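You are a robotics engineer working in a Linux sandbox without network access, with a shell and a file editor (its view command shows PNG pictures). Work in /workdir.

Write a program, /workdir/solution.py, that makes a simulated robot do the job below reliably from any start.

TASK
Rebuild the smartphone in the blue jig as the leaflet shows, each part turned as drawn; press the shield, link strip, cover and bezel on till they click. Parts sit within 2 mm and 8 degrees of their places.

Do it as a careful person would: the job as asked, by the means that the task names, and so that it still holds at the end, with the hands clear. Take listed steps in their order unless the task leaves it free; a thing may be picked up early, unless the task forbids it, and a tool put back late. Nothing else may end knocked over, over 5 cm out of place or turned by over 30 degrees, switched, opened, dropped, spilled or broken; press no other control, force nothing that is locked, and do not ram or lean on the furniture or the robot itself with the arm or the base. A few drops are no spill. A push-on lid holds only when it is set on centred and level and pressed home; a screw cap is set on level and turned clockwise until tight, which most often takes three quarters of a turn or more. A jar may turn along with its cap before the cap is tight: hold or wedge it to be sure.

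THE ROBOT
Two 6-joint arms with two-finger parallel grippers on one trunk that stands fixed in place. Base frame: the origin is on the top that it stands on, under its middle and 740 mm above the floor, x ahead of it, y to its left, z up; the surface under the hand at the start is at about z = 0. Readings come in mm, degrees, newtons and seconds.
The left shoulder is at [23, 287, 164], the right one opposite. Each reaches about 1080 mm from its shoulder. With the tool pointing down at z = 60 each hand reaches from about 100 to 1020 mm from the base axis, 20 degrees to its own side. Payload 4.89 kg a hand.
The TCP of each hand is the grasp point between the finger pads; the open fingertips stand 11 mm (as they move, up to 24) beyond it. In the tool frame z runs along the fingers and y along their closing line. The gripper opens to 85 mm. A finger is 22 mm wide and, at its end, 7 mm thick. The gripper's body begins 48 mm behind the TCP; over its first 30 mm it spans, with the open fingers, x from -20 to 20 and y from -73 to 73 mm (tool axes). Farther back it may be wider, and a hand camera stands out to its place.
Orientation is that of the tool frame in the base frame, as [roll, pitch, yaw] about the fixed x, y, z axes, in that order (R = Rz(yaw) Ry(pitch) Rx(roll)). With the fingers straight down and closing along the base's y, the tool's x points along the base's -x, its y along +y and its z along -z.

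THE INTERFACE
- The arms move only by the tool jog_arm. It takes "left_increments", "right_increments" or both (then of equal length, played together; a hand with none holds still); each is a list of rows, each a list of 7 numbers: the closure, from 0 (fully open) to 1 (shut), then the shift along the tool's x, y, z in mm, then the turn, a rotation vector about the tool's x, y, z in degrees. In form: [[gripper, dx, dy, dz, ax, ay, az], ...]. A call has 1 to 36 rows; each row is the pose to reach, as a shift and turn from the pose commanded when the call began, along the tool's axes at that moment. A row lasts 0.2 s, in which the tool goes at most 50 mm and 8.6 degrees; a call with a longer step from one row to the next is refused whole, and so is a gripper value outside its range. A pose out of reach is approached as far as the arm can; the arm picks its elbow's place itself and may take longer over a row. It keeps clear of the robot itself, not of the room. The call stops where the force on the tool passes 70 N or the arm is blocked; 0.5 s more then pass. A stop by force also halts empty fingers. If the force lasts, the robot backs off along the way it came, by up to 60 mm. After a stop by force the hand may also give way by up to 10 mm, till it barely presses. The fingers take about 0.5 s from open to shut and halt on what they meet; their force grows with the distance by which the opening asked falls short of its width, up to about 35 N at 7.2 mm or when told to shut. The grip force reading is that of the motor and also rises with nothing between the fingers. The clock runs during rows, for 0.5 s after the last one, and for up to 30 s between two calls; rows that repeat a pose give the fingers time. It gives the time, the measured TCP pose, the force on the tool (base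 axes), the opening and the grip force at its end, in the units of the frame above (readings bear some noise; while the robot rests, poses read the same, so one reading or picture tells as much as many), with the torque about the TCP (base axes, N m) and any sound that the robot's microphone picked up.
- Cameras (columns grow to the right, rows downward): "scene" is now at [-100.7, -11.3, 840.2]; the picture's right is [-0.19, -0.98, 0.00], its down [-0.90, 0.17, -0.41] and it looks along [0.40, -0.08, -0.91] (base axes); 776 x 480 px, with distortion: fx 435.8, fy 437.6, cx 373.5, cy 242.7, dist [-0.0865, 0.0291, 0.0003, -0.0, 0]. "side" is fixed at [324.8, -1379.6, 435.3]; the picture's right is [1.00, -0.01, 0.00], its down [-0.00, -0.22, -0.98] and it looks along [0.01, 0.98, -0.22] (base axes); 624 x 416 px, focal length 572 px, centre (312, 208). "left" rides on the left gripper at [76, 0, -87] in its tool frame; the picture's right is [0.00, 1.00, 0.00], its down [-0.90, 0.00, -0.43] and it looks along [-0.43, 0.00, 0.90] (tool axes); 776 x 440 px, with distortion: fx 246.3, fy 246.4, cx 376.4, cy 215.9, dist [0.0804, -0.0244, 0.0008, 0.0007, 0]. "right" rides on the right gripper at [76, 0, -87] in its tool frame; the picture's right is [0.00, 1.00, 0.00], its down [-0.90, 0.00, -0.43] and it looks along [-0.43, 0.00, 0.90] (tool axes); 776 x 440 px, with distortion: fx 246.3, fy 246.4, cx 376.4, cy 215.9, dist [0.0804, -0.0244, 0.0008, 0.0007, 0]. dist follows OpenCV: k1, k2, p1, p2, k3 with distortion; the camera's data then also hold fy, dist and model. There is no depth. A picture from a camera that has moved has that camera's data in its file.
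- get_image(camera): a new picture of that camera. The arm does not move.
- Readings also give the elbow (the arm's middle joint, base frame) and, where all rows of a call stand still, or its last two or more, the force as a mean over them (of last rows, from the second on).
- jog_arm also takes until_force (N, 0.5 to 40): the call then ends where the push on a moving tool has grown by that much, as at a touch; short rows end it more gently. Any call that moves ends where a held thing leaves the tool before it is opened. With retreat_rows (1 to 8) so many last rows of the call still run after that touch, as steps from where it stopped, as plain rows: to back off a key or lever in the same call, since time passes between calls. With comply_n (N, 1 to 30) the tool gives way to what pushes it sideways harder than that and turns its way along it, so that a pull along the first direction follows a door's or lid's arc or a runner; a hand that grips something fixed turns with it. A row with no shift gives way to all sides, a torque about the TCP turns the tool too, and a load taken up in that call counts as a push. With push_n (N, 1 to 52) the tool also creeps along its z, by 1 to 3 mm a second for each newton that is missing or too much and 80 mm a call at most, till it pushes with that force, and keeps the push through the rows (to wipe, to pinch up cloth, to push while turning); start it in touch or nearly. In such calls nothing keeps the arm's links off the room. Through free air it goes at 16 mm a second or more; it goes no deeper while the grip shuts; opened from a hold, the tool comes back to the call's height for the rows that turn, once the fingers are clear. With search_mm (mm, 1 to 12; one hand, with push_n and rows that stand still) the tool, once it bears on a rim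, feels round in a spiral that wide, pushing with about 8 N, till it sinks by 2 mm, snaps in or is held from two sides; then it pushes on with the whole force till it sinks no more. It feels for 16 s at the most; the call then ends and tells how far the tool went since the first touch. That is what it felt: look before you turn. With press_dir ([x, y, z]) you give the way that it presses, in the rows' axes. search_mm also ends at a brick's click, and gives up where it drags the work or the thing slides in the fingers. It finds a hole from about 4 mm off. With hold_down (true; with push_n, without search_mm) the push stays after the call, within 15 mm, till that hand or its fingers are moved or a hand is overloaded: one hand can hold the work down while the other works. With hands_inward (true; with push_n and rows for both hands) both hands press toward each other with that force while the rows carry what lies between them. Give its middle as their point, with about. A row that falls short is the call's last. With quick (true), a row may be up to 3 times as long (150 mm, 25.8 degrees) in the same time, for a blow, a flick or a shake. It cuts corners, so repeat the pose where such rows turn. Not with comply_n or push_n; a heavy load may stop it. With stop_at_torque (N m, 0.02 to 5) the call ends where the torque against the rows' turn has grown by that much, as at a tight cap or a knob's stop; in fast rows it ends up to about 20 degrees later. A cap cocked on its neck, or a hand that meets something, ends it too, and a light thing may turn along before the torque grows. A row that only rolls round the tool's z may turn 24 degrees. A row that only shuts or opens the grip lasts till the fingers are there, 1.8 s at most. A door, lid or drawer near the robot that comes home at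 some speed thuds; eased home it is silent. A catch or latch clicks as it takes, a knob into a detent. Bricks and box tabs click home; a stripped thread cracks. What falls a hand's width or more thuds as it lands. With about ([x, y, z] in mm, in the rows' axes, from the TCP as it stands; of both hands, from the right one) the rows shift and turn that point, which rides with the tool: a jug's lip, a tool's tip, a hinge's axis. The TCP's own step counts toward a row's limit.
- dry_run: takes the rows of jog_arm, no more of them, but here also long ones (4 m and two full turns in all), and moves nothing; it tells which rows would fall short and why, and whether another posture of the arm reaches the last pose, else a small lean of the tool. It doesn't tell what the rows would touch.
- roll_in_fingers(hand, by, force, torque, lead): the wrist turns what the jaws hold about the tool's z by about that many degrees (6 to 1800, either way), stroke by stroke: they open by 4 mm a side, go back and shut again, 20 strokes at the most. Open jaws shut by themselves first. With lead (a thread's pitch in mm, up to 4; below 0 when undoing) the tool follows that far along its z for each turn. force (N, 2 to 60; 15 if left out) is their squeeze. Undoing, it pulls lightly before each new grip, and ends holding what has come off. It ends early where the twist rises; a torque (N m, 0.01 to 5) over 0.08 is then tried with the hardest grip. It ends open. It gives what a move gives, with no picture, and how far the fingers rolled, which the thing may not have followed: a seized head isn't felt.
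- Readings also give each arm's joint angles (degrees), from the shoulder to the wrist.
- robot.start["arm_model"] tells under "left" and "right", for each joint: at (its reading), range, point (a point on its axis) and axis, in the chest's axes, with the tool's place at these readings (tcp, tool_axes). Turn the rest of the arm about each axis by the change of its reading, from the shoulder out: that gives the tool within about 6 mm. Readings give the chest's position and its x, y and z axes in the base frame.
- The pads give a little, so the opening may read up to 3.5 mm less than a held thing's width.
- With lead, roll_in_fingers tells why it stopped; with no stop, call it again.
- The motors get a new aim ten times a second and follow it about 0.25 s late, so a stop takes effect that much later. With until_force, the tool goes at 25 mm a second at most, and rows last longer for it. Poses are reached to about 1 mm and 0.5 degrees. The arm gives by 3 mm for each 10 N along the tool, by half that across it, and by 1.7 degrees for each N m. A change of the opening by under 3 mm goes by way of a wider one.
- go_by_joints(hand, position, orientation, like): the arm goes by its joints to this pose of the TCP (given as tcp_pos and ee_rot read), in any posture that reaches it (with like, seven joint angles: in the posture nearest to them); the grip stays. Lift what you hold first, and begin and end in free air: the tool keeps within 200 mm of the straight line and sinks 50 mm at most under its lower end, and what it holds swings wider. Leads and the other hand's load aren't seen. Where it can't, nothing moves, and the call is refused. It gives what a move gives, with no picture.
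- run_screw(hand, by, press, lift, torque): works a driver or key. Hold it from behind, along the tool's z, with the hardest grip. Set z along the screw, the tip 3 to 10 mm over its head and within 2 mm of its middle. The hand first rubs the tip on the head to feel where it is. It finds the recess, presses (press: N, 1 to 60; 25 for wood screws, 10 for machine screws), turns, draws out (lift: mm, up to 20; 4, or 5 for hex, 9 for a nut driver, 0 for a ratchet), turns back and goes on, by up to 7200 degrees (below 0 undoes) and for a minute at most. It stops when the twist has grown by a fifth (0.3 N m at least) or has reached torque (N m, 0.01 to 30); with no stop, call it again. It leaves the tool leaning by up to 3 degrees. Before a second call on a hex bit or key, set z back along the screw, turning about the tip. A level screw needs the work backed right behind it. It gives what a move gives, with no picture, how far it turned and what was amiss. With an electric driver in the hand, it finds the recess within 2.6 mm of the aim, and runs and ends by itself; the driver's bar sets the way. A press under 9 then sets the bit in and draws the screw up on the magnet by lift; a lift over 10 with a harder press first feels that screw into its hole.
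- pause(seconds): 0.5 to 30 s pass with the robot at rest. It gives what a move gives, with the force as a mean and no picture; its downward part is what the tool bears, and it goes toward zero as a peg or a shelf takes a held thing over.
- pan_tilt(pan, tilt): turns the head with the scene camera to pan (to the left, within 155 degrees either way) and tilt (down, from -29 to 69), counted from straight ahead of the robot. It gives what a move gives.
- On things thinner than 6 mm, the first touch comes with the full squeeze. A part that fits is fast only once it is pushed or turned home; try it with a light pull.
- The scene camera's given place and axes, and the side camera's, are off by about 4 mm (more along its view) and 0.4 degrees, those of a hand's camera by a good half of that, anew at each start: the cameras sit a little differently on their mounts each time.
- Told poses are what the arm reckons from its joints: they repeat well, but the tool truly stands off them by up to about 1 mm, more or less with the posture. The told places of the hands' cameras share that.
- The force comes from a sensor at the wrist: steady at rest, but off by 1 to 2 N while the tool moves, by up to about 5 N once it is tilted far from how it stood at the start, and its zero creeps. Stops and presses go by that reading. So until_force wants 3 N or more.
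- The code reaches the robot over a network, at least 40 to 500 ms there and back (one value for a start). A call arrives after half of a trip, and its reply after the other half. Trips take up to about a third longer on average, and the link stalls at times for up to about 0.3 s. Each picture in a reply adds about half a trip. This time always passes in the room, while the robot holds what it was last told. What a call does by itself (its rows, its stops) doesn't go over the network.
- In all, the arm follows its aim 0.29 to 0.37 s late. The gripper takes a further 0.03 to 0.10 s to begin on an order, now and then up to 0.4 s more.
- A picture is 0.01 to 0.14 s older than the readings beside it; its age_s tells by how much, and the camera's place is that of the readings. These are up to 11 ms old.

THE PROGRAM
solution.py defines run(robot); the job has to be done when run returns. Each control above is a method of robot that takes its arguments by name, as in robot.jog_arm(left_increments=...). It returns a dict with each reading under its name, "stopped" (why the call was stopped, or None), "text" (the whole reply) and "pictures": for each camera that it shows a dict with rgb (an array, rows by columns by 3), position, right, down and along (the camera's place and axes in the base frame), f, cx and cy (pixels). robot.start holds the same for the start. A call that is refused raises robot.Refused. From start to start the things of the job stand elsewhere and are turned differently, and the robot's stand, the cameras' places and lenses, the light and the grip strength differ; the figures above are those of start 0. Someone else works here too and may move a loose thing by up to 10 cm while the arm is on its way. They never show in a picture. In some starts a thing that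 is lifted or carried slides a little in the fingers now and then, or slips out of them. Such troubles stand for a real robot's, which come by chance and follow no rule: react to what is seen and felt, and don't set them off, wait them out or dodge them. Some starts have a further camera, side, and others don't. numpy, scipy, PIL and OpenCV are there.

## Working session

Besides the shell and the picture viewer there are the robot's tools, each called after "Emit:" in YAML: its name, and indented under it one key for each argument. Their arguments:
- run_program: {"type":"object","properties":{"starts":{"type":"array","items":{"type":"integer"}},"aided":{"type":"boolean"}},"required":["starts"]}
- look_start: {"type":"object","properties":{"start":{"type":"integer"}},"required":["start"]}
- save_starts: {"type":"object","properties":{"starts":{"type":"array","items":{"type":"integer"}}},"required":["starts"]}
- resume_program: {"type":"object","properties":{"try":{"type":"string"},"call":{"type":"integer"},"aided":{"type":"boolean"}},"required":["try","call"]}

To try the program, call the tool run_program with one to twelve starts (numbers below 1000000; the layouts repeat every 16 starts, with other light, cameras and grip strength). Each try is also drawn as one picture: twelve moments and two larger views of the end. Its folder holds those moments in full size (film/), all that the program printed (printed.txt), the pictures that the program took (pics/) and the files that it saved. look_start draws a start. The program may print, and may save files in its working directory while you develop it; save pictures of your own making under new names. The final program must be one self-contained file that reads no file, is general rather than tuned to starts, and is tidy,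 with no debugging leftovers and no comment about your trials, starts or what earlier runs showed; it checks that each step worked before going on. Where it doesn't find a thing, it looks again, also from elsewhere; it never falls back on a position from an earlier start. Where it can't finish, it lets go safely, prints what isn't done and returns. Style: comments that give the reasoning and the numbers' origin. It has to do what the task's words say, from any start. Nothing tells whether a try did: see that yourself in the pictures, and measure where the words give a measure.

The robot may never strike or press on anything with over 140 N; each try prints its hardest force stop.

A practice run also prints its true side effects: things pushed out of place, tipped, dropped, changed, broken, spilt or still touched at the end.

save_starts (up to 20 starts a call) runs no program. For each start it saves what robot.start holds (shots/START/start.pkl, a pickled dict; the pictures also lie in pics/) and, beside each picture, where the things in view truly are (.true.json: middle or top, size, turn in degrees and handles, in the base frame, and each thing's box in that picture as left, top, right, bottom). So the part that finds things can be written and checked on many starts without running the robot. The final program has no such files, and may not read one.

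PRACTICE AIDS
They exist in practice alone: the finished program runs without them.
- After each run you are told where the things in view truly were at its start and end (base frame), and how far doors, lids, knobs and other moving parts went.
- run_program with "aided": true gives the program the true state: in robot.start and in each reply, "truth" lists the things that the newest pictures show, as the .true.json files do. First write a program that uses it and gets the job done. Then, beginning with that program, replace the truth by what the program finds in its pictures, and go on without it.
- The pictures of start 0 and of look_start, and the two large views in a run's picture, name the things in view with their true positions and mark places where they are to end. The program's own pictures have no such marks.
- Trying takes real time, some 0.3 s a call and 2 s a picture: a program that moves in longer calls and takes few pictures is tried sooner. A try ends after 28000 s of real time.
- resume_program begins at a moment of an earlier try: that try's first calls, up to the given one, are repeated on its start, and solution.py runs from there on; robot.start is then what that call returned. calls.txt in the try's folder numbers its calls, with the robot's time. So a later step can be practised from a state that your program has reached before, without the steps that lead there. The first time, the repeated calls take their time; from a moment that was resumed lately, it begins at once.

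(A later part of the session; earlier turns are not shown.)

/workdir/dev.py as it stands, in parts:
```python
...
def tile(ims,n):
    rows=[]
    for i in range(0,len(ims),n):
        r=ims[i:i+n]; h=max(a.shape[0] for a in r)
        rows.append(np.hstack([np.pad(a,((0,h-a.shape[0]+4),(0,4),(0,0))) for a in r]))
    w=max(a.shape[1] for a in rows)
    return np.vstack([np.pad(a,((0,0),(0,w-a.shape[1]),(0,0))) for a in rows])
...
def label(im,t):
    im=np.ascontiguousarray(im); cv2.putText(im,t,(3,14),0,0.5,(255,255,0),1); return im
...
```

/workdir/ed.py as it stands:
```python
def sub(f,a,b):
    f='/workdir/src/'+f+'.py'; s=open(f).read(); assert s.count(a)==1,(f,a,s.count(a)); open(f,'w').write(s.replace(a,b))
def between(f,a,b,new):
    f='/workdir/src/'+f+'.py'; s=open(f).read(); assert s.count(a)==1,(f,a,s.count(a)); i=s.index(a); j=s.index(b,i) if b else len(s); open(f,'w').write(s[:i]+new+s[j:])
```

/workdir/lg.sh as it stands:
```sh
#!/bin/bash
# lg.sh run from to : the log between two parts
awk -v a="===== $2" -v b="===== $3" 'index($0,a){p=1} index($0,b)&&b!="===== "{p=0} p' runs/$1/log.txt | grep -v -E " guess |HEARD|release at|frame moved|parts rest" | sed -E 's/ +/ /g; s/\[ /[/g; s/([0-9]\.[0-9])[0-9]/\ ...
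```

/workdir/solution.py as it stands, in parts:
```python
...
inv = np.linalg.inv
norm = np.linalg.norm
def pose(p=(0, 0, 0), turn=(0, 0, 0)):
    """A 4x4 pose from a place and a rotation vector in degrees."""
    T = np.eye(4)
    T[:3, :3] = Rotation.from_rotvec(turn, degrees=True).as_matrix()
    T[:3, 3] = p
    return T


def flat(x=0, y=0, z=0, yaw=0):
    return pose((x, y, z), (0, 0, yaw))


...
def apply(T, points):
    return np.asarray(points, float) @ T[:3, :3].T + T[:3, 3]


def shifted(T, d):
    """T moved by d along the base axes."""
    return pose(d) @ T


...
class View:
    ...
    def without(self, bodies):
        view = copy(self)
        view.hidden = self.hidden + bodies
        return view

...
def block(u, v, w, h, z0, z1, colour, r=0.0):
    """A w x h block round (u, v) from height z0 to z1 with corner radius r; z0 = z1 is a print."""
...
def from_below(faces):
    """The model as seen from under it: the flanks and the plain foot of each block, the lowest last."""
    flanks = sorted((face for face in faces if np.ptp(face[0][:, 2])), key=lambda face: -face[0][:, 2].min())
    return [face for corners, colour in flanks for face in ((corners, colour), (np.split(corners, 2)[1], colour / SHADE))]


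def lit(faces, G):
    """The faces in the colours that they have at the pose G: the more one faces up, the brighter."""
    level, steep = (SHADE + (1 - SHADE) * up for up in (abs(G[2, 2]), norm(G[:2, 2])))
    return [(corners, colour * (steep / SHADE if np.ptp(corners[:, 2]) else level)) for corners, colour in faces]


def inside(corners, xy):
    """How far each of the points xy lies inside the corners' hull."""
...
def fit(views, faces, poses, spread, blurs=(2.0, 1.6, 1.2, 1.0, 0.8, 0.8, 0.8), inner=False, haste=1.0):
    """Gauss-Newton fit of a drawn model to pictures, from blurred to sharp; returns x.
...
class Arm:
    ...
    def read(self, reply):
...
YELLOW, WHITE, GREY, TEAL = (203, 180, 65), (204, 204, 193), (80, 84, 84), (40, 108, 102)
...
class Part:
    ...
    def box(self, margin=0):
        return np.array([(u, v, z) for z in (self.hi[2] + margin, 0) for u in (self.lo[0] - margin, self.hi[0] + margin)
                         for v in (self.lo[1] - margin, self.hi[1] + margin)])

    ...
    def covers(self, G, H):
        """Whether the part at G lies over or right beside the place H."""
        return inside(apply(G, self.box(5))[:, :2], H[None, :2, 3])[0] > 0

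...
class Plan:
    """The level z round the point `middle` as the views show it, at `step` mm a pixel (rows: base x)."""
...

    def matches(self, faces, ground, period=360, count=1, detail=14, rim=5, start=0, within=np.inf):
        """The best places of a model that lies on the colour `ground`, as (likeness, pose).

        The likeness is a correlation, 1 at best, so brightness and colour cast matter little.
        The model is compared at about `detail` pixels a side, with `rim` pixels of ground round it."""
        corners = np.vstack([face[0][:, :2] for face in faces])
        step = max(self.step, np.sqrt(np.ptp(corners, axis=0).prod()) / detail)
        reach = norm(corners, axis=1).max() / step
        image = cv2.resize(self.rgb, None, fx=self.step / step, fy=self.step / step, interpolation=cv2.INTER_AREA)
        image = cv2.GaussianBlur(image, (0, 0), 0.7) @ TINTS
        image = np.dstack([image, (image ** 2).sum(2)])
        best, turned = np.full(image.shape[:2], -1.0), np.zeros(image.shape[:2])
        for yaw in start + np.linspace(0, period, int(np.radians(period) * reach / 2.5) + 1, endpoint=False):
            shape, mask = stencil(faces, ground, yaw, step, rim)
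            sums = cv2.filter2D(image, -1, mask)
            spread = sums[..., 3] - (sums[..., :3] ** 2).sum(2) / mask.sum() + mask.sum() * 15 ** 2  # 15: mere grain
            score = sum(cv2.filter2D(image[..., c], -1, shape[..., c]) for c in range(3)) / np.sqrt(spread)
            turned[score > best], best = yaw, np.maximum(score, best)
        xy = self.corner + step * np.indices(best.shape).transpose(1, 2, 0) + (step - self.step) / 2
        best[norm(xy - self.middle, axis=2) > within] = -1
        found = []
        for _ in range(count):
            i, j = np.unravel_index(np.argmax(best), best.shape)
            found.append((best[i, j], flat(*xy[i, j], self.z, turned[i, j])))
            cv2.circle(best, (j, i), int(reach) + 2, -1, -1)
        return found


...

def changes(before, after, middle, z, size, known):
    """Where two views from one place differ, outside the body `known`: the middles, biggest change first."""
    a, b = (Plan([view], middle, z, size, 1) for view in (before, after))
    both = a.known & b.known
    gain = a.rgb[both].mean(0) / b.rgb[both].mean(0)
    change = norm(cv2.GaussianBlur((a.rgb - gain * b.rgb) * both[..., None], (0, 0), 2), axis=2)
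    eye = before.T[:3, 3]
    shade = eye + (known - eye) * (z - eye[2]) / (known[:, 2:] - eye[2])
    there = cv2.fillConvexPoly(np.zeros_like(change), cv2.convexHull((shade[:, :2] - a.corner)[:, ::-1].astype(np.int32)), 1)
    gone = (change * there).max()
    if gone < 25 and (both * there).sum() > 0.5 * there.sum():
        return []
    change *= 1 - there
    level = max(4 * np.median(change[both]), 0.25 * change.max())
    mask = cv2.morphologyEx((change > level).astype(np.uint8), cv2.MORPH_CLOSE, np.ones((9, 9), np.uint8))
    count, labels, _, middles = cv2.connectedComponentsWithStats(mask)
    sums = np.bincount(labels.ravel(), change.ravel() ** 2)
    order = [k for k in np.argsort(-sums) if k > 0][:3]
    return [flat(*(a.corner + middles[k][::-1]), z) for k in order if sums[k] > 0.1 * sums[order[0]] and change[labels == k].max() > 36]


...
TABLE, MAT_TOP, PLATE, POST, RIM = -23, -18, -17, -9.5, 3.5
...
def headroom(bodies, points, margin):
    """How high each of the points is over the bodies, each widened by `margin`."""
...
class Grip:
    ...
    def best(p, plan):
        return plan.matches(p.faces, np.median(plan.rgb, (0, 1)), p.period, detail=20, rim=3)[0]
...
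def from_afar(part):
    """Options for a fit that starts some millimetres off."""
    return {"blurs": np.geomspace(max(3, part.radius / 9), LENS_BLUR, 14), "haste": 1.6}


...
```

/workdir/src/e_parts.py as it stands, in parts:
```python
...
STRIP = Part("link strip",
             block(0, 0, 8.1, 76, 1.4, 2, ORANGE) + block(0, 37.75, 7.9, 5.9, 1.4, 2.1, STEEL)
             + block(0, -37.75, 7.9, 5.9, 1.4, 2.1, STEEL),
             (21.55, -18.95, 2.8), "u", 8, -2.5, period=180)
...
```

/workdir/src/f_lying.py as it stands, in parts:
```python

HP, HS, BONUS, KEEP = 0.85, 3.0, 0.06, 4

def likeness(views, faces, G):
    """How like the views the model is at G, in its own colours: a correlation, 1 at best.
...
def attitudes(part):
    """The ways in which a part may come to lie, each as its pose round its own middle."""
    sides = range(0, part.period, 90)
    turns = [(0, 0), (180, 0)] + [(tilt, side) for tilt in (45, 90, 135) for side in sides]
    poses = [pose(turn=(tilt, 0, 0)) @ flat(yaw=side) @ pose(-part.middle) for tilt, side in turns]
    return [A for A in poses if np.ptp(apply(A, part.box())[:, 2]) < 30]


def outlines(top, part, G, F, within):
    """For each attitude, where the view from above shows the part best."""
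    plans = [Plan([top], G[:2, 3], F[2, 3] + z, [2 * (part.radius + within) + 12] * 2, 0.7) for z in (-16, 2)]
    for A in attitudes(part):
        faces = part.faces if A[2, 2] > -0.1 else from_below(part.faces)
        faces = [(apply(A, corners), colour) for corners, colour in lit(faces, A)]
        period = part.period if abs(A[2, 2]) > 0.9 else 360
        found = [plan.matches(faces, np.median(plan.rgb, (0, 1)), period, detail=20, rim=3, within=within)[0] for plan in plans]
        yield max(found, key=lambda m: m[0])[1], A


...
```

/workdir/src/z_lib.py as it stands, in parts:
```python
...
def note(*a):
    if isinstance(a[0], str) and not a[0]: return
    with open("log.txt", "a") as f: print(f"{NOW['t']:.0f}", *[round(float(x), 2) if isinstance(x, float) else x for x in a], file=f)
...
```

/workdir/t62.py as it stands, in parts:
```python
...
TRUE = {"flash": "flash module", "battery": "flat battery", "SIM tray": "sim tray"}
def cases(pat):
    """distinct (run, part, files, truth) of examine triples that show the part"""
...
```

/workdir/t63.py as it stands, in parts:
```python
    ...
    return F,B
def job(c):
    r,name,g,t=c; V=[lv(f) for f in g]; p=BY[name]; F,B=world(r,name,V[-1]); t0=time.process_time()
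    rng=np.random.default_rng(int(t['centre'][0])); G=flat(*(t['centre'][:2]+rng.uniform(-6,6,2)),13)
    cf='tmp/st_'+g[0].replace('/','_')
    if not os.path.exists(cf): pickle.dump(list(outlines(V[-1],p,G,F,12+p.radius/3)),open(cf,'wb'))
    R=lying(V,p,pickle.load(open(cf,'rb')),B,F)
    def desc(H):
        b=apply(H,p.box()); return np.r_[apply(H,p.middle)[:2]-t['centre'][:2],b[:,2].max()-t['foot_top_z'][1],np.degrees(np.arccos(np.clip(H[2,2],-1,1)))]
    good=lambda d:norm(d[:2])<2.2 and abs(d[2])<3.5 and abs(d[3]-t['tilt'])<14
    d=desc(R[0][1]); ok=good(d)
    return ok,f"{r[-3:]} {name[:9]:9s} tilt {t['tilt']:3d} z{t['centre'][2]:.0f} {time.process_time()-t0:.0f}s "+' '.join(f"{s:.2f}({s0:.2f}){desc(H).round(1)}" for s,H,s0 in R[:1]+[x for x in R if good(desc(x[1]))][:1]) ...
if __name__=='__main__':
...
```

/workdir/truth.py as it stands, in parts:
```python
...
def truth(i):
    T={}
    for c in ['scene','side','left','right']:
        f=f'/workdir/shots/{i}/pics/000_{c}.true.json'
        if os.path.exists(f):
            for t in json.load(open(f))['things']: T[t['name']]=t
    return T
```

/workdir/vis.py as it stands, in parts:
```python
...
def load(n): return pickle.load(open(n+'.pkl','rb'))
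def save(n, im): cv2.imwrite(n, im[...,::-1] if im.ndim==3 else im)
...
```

```bash
cd /workdir && cp solution.py old/fallback_037.py && python3 - <<'E'
from ed import *
between('f_find','def changes(before',None,'''class Change:
    """How two views from one place differ on the level z, but for where the body `gone` stood."""

    def __init__(self, before, after, middle, z, size, gone):
        a, b = (Plan([view], middle, z, size, 1) for view in (before, after))
        self.eye, self.corner, self.z, both = before.T[:3, 3], a.corner, z, a.known & b.known
        gain = a.rgb[both].mean(0) / b.rgb[both].mean(0)
        self.amount = norm(cv2.GaussianBlur((a.rgb - gain * b.rgb) * both[..., None], (0, 0), 1.5), axis=2)
        there = self.outline(gone)
        self.unmoved = self.amount[there].max(initial=0) < 30 and both[there].sum() > 0.5 * there.sum()
        self.open = both & ~there
        note(" gone", self.amount[there].max(initial=0))

    def outline(self, corners):
        """The pixels that a convex body covers."""
        seen = self.eye + (corners - self.eye) * (self.z - self.eye[2]) / (corners[:, 2:] - self.eye[2])
        hull = cv2.convexHull(np.round(8 * (seen[:, :2] - self.corner)[:, ::-1]).astype(np.int32))
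        return cv2.fillConvexPoly(np.zeros(self.amount.shape, np.uint8), hull, 1, shift=3) > 0

    def places(self):
        """The middles of the three biggest changes."""
        amount = self.amount * self.open
        level = max(4 * np.median(amount[self.open]), 0.25 * amount.max())
        mask = cv2.morphologyEx((amount > level).astype(np.uint8), cv2.MORPH_CLOSE, np.ones((9, 9), np.uint8))
        _, labels, _, middles = cv2.connectedComponentsWithStats(mask)
        sums = np.bincount(labels.ravel(), amount.ravel() ** 2)
        order = [k for k in np.argsort(-sums) if k > 0][:3]
        note(" changes", amount.max(), [((self.corner + middles[k][::-1]).round().tolist(), round(sums[k])) for k in order])
        return [flat(*(self.corner + middles[k][::-1]), self.z) for k in order
                if sums[k] > 0.1 * sums[order[0]] and amount[labels == k].max() > 40]

    def explained(self, part, G):
        """How well the part at G accounts for the change round G: a correlation, 1 at best."""
        body, around = (self.outline(apply(G, part.box(margin))) & self.open for margin in (0, 6 + part.radius / 2))
        amount = np.minimum(self.amount, 50)
        return amount[body].sum() / np.sqrt((body.sum() + 10) * ((amount[around] ** 2).sum() + 1))
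''')
sub('e_parts','for z in (self.hi[2] + margin, 0)','for z in (self.hi[2] + margin, -margin)')
E
python3 - <<'E'
s=open('/workdir/src/f_lying.py').read()
a=s.index('def outlines(')
s=s[:a]+'''def outlines(top, part, G, F):
    """For each attitude, the places near G where the view from above shows the part best."""
    within = 12 + part.radius / 3
    plans = [Plan([top], G[:2, 3], F[2, 3] + z, [2 * (part.radius + within) + 12] * 2, 0.7) for z in (-16, 2)]
    for A in attitudes(part):
        faces = part.faces if A[2, 2] > -0.1 else from_below(part.faces)
        faces = [(apply(A, corners), colour) for corners, colour in lit(faces, A)]
        period = part.period if abs(A[2, 2]) > 0.9 else 360
        for plan in plans:
            for alike, H in plan.matches(faces, np.median(plan.rgb, (0, 1)), period, 3, 20, 3, within=within, apart=0.4):
                if alike > 0.15:
                    yield H, A


def lying(views, part, starts, bodies, F, change):
    """The pose of a part that lies anyhow near G, with a score. The last view is from straight above."""
    eye = views[-1].T[:3, 3]
    beside = [view.without([apply(F, block(0, 0, 60, 132, -2, RIM, GREY)[0][0])]) for view in views]
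    grid = np.stack(np.meshgrid(*np.linspace(part.lo, part.hi, 7).T), -1).reshape(-1, 3)

    def showing(H):
        return views if apply(H, part.box())[:, 2].max() > F[2, 3] - 3 else beside

    def gap(H):
        return headroom(bodies, apply(H, grid), -1).min()

    def score(H):
        points, low = apply(H, grid), gap(H)
        contacts = points[headroom(bodies, points, 1) < max(low, 0) + 1.2, :2]
        rests = len(contacts) > 2 and np.ptp(contacts, axis=0).max() > 0.1 and inside(contacts, apply(H, part.middle)[None, :2])[0] > -0.5
        return (likeness(showing(H), part.faces, H) - 0.02 * max(0, abs(low + 1) - 2.5) + BONUS * rests
                + (CW * (change.explained(part, H) - 0.8) if change else 0))
    rough = []
    for H, A in starts:
        ray = (H[:3, 3] - eye) / (H[2, 3] - eye[2])
        levels = [shifted(H, ray * dz) for dz in np.arange(-9, 11, 2.25)]
        levels = [(score(S @ A), S, A) for S in levels if abs(gap(S @ A)) < 6]
        rough += sorted(levels, key=lambda m: -m[0])[:1]
    rough.sort(key=lambda m: -m[0])
    chosen = []
    for s, H, A in rough:
        others = [S for _, S, B in chosen if B is A]
        if (len(chosen) < KEEP or abs(A[2, 2]) > 0.9 and not others) and all(norm((S - H)[:3, 3]) > 4 for S in others):
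            chosen.append((s, H, A))
    found = []
    for s, H, A in chosen:
        for tilts in (0, 20):
            x = fit(showing(H @ A), part.faces, lambda x: [inv(view.T) @ H @ pose(x[:3], x[3:]) @ A for view in views], [3, 3, 3, tilts, tilts, 10], **from_afar(part))
            H = H @ pose(x[:3], x[3:])
            found.append((score(H @ A), H @ A, s))
    return sorted(found, key=lambda m: -m[0])
'''
s=s.replace("HP, HS, BONUS, KEEP = 0.85, 3.0, 0.06, 4","HP, HS, BONUS, KEEP, CW = 0.85, 3.0, 0.06, 4, 0.7")
open('/workdir/src/f_lying.py','w').write(s)
import sys; sys.path.insert(0,'/workdir')
from ed import *
sub('f_find','within=np.inf):','within=np.inf, apart=1.0):')
sub('f_find','int(reach) + 2, -1, -1)','int(apart * reach) + 2, -1, -1)')
s=open('/workdir/t63.py').read()
s=s.replace("    cf='tmp/st_'","""    ch=change_of(r,name,g,p,F)
    if ch:
        P=[q for q in ch.places() if norm(q[:2,3]-t['centre'][:2])<20+p.radius/3]
        if P: G=P[0]
        else: ch=None
    cf='tmp/s2_'""").replace("outlines(V[-1],p,G,F,12+p.radius/3)","outlines(V[-1],p,G,F)").replace("B,F)\n    def desc","B,F,ch) or [(0,np.eye(4),0)]\n    def desc").replace("{name[:9]:9s}","{name[:9]:9s} {'ch' if ch else '--'}")
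s=s.replace("def job(c):","""def change_of(r,name,g,p,F):
    n=name.replace(' ','_'); a=[f for f in sorted(glob.glob(f'{r}/*_{n}_guesses.pkl')) if f<g[0]]
    if not a: return None
    A=lv(a[-1]); b=[lv(f) for f in sorted(glob.glob(f'{r}/*_{n}_overlook.pkl')) if f<a[-1]]; b=[v for v in b if norm((v.tool-A.tool)[:3,3])<3]
    t=b and b[-1].truth.get(TRUE.get(name,name))
    if not t: return None
    last=flat(*t['centre'][:2],t['foot_top_z'][0],t['yaw'])
    return Change(b[-1],A,(last[:2,3]+F[:2,3])/2,F[2,3]+POST,np.abs(last[:2,3]-F[:2,3])+260,apply(last,p.box(3)))
def job(c):""")
open('/workdir/t63.py','w').write(s)
E
export OMP_NUM_THREADS=1 OPENBLAS_NUM_THREADS=1; time python3 t63.py
```

```text
19 BAD 104 earpiece  ch tilt  90 z10 6s 0.22(0.21)[ 1. 0.7 2.7 160.6]
22 BAD 104 vibration ch tilt  14 z26 3s 0.74(0.71)[-0.4 -0.4 -1.1 0. ] 0.73(0.71)[-0.1 -0.1 0.1 10. ]
25 BAD 104 battery   ch tilt   0 z7 4s 0.45(0.29)[ 0.2 -0.2 4.5 11.4]
27 BAD 104 link stri ch tilt  90 z9 17s 0.12(-0.02)[-0.9 0.7 -4. 86.4]
31 BAD 201 SIM tray  -- tilt   0 z24 9s 0.29(0.15)[ 20.2 -14.6 14.1 28.3]
35 BAD 205 steel shi ch tilt 103 z14 6s 0.28(0.11)[ -3.2 1.5 2.4 127.9]
36 BAD 205 link stri ch tilt 180 z6 16s 0.75(0.47)[-0.5 -0. 0.2 1.7] 0.74(0.63)[ -0.5 0. 1.1 180. ]
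38 BAD 207 headphone ch tilt   8 z26 8s 0.15(0.01)[-4.3 0.4 1.3 19.2]
41 of 49 scores [0.25 0.43 0.46 0.5  0.5  0.56 0.63 0.63 0.68 0.72 0.72 0.73 0.74 0.76 0.77 0.78 0.78 0.79 0.79 0.79 0.8  0.81 0.82 0.82 0.84 0.85 0.85 0.87 0.87 0.87 0.88 0.88 0.88 0.89 0.9  0.91 0.92 0.94 0.95
 0.97 0.98]
real	3m6.894s
user	6m6.042s
sys	0m0.705s
```

```bash
cd /workdir && cat > t65.py <<'E'
from t63 import *
C=pickle.load(open('tmp/cases.pkl','rb')); R=pickle.load(open('tmp/res.pkl','rb')); ims=[]
for i,(r,name,g,t) in enumerate(C):
    if name=='link strip' and t['tilt']!=90:
        H=R[i][2][0][1]; c=apply(H,STRIP.middle); T=flat(c[0],c[1],c[2],np.degrees(np.arctan2(H[1,1],H[0,1])))
        ims+=[label(lv(f).plan(T,96,16,0.16),f"{i} {t['tilt']} {t['foot_top_z']}") for f in g]
save('/tmp/a.png',tile(ims,2))
E
python3 t65.py
```

```text
(no output)
```

View /tmp/a.png

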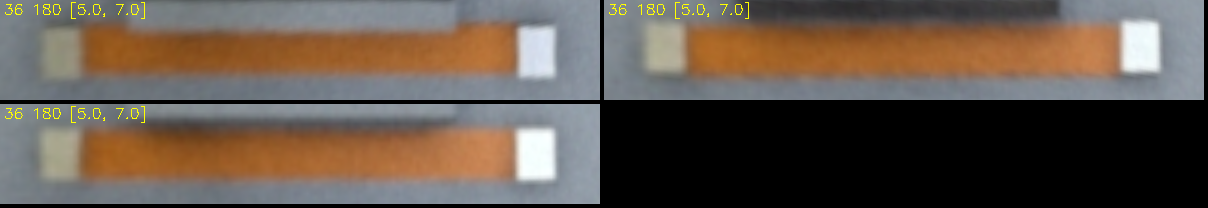

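```bash
cd /workdir && ./lg.sh 028_start101 "link strip" "back cover" 130 | head -30; python3 - <<'E'
from t63 import *
ims=[]
for r in ('runs/036_start208','runs/036_start216','runs/036_start213'):
  for f in sorted(glob.glob(r+'/*link_strip_measure.pkl')):
    v=lv(f); t=v.truth['link strip']; ims.append(label(v.plan(flat(*t['centre'][:2],15.5,t['yaw']+90),96,16,0.16),str(t['size'])+str(t['foot_top_z'])))
save('/tmp/a.png',tile(ims,2))
E
```

```text
1474 ===== link strip cpu 111.6
1481 spot 0.9 [244.3 -174.5 15.5 109.7]
1484 spot 0.8 [245.3 -173.5 15.5 109.7]
1484 link strip at [245.2 -174.1 13.4 -71.2] rough 16.5 0.5 ([245, -174, 14], -71, 'tilt', 0)
1490 grip 7.7 8 [0. -0.8 1.9] off [-0.0 0.6 -0.1]
1493 DROPPED row 5 of 10 [255.2 -76.2 56.3] frame [46.0 -21.4 33.4]
1493 TROUBLE dropped
1502 changes 1.2 138.7 [([222, -101], 546738), ([277, -89], 367673), ([215, -176], 53702)]
1514 truly ([258, -93, 1], 102, 'tilt', 180)
1514 spot 0.7 [256.9 -93.6 1.9 100.9]
1514 link strip found at [257.9 -92.6 -0.8 2.5 -2.1 102] tilt 2.9
1514 way (0, -3) [-0. -16. 0.7] False 8
1530 TROUBLE it is not in the fingers
1537 changes 1.0 41.9 [([230, -36], 102599), ([334, -45], 102230), ([271, -21], 18289)]
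1547 truly None
1547 spot 0.7 [257.2 -93.2 1.9 100.9]
1547 link strip found at [257.5 -92.4 -0.6 0.5 -0.6 102.2 ] tilt 0.7
1547 way (0, -3) [-0. -16. 0.5] False 8
1561 TOUCHED -2.9 [0.2 -0.7 0.9]
1563 way (0, -4) [-0. -22. 0.5] False 8
1569 TOUCHED -0.2 [0.1 -0.2 1.6]
1570 STOPPED stopped in row 2 (left hand): the held thing left the tool; the commanded pose is now the measured one [236.2 -97. 25
1570 TROUBLE it is not in the fingers
1575 FAILED link strip it could not be fitted
```

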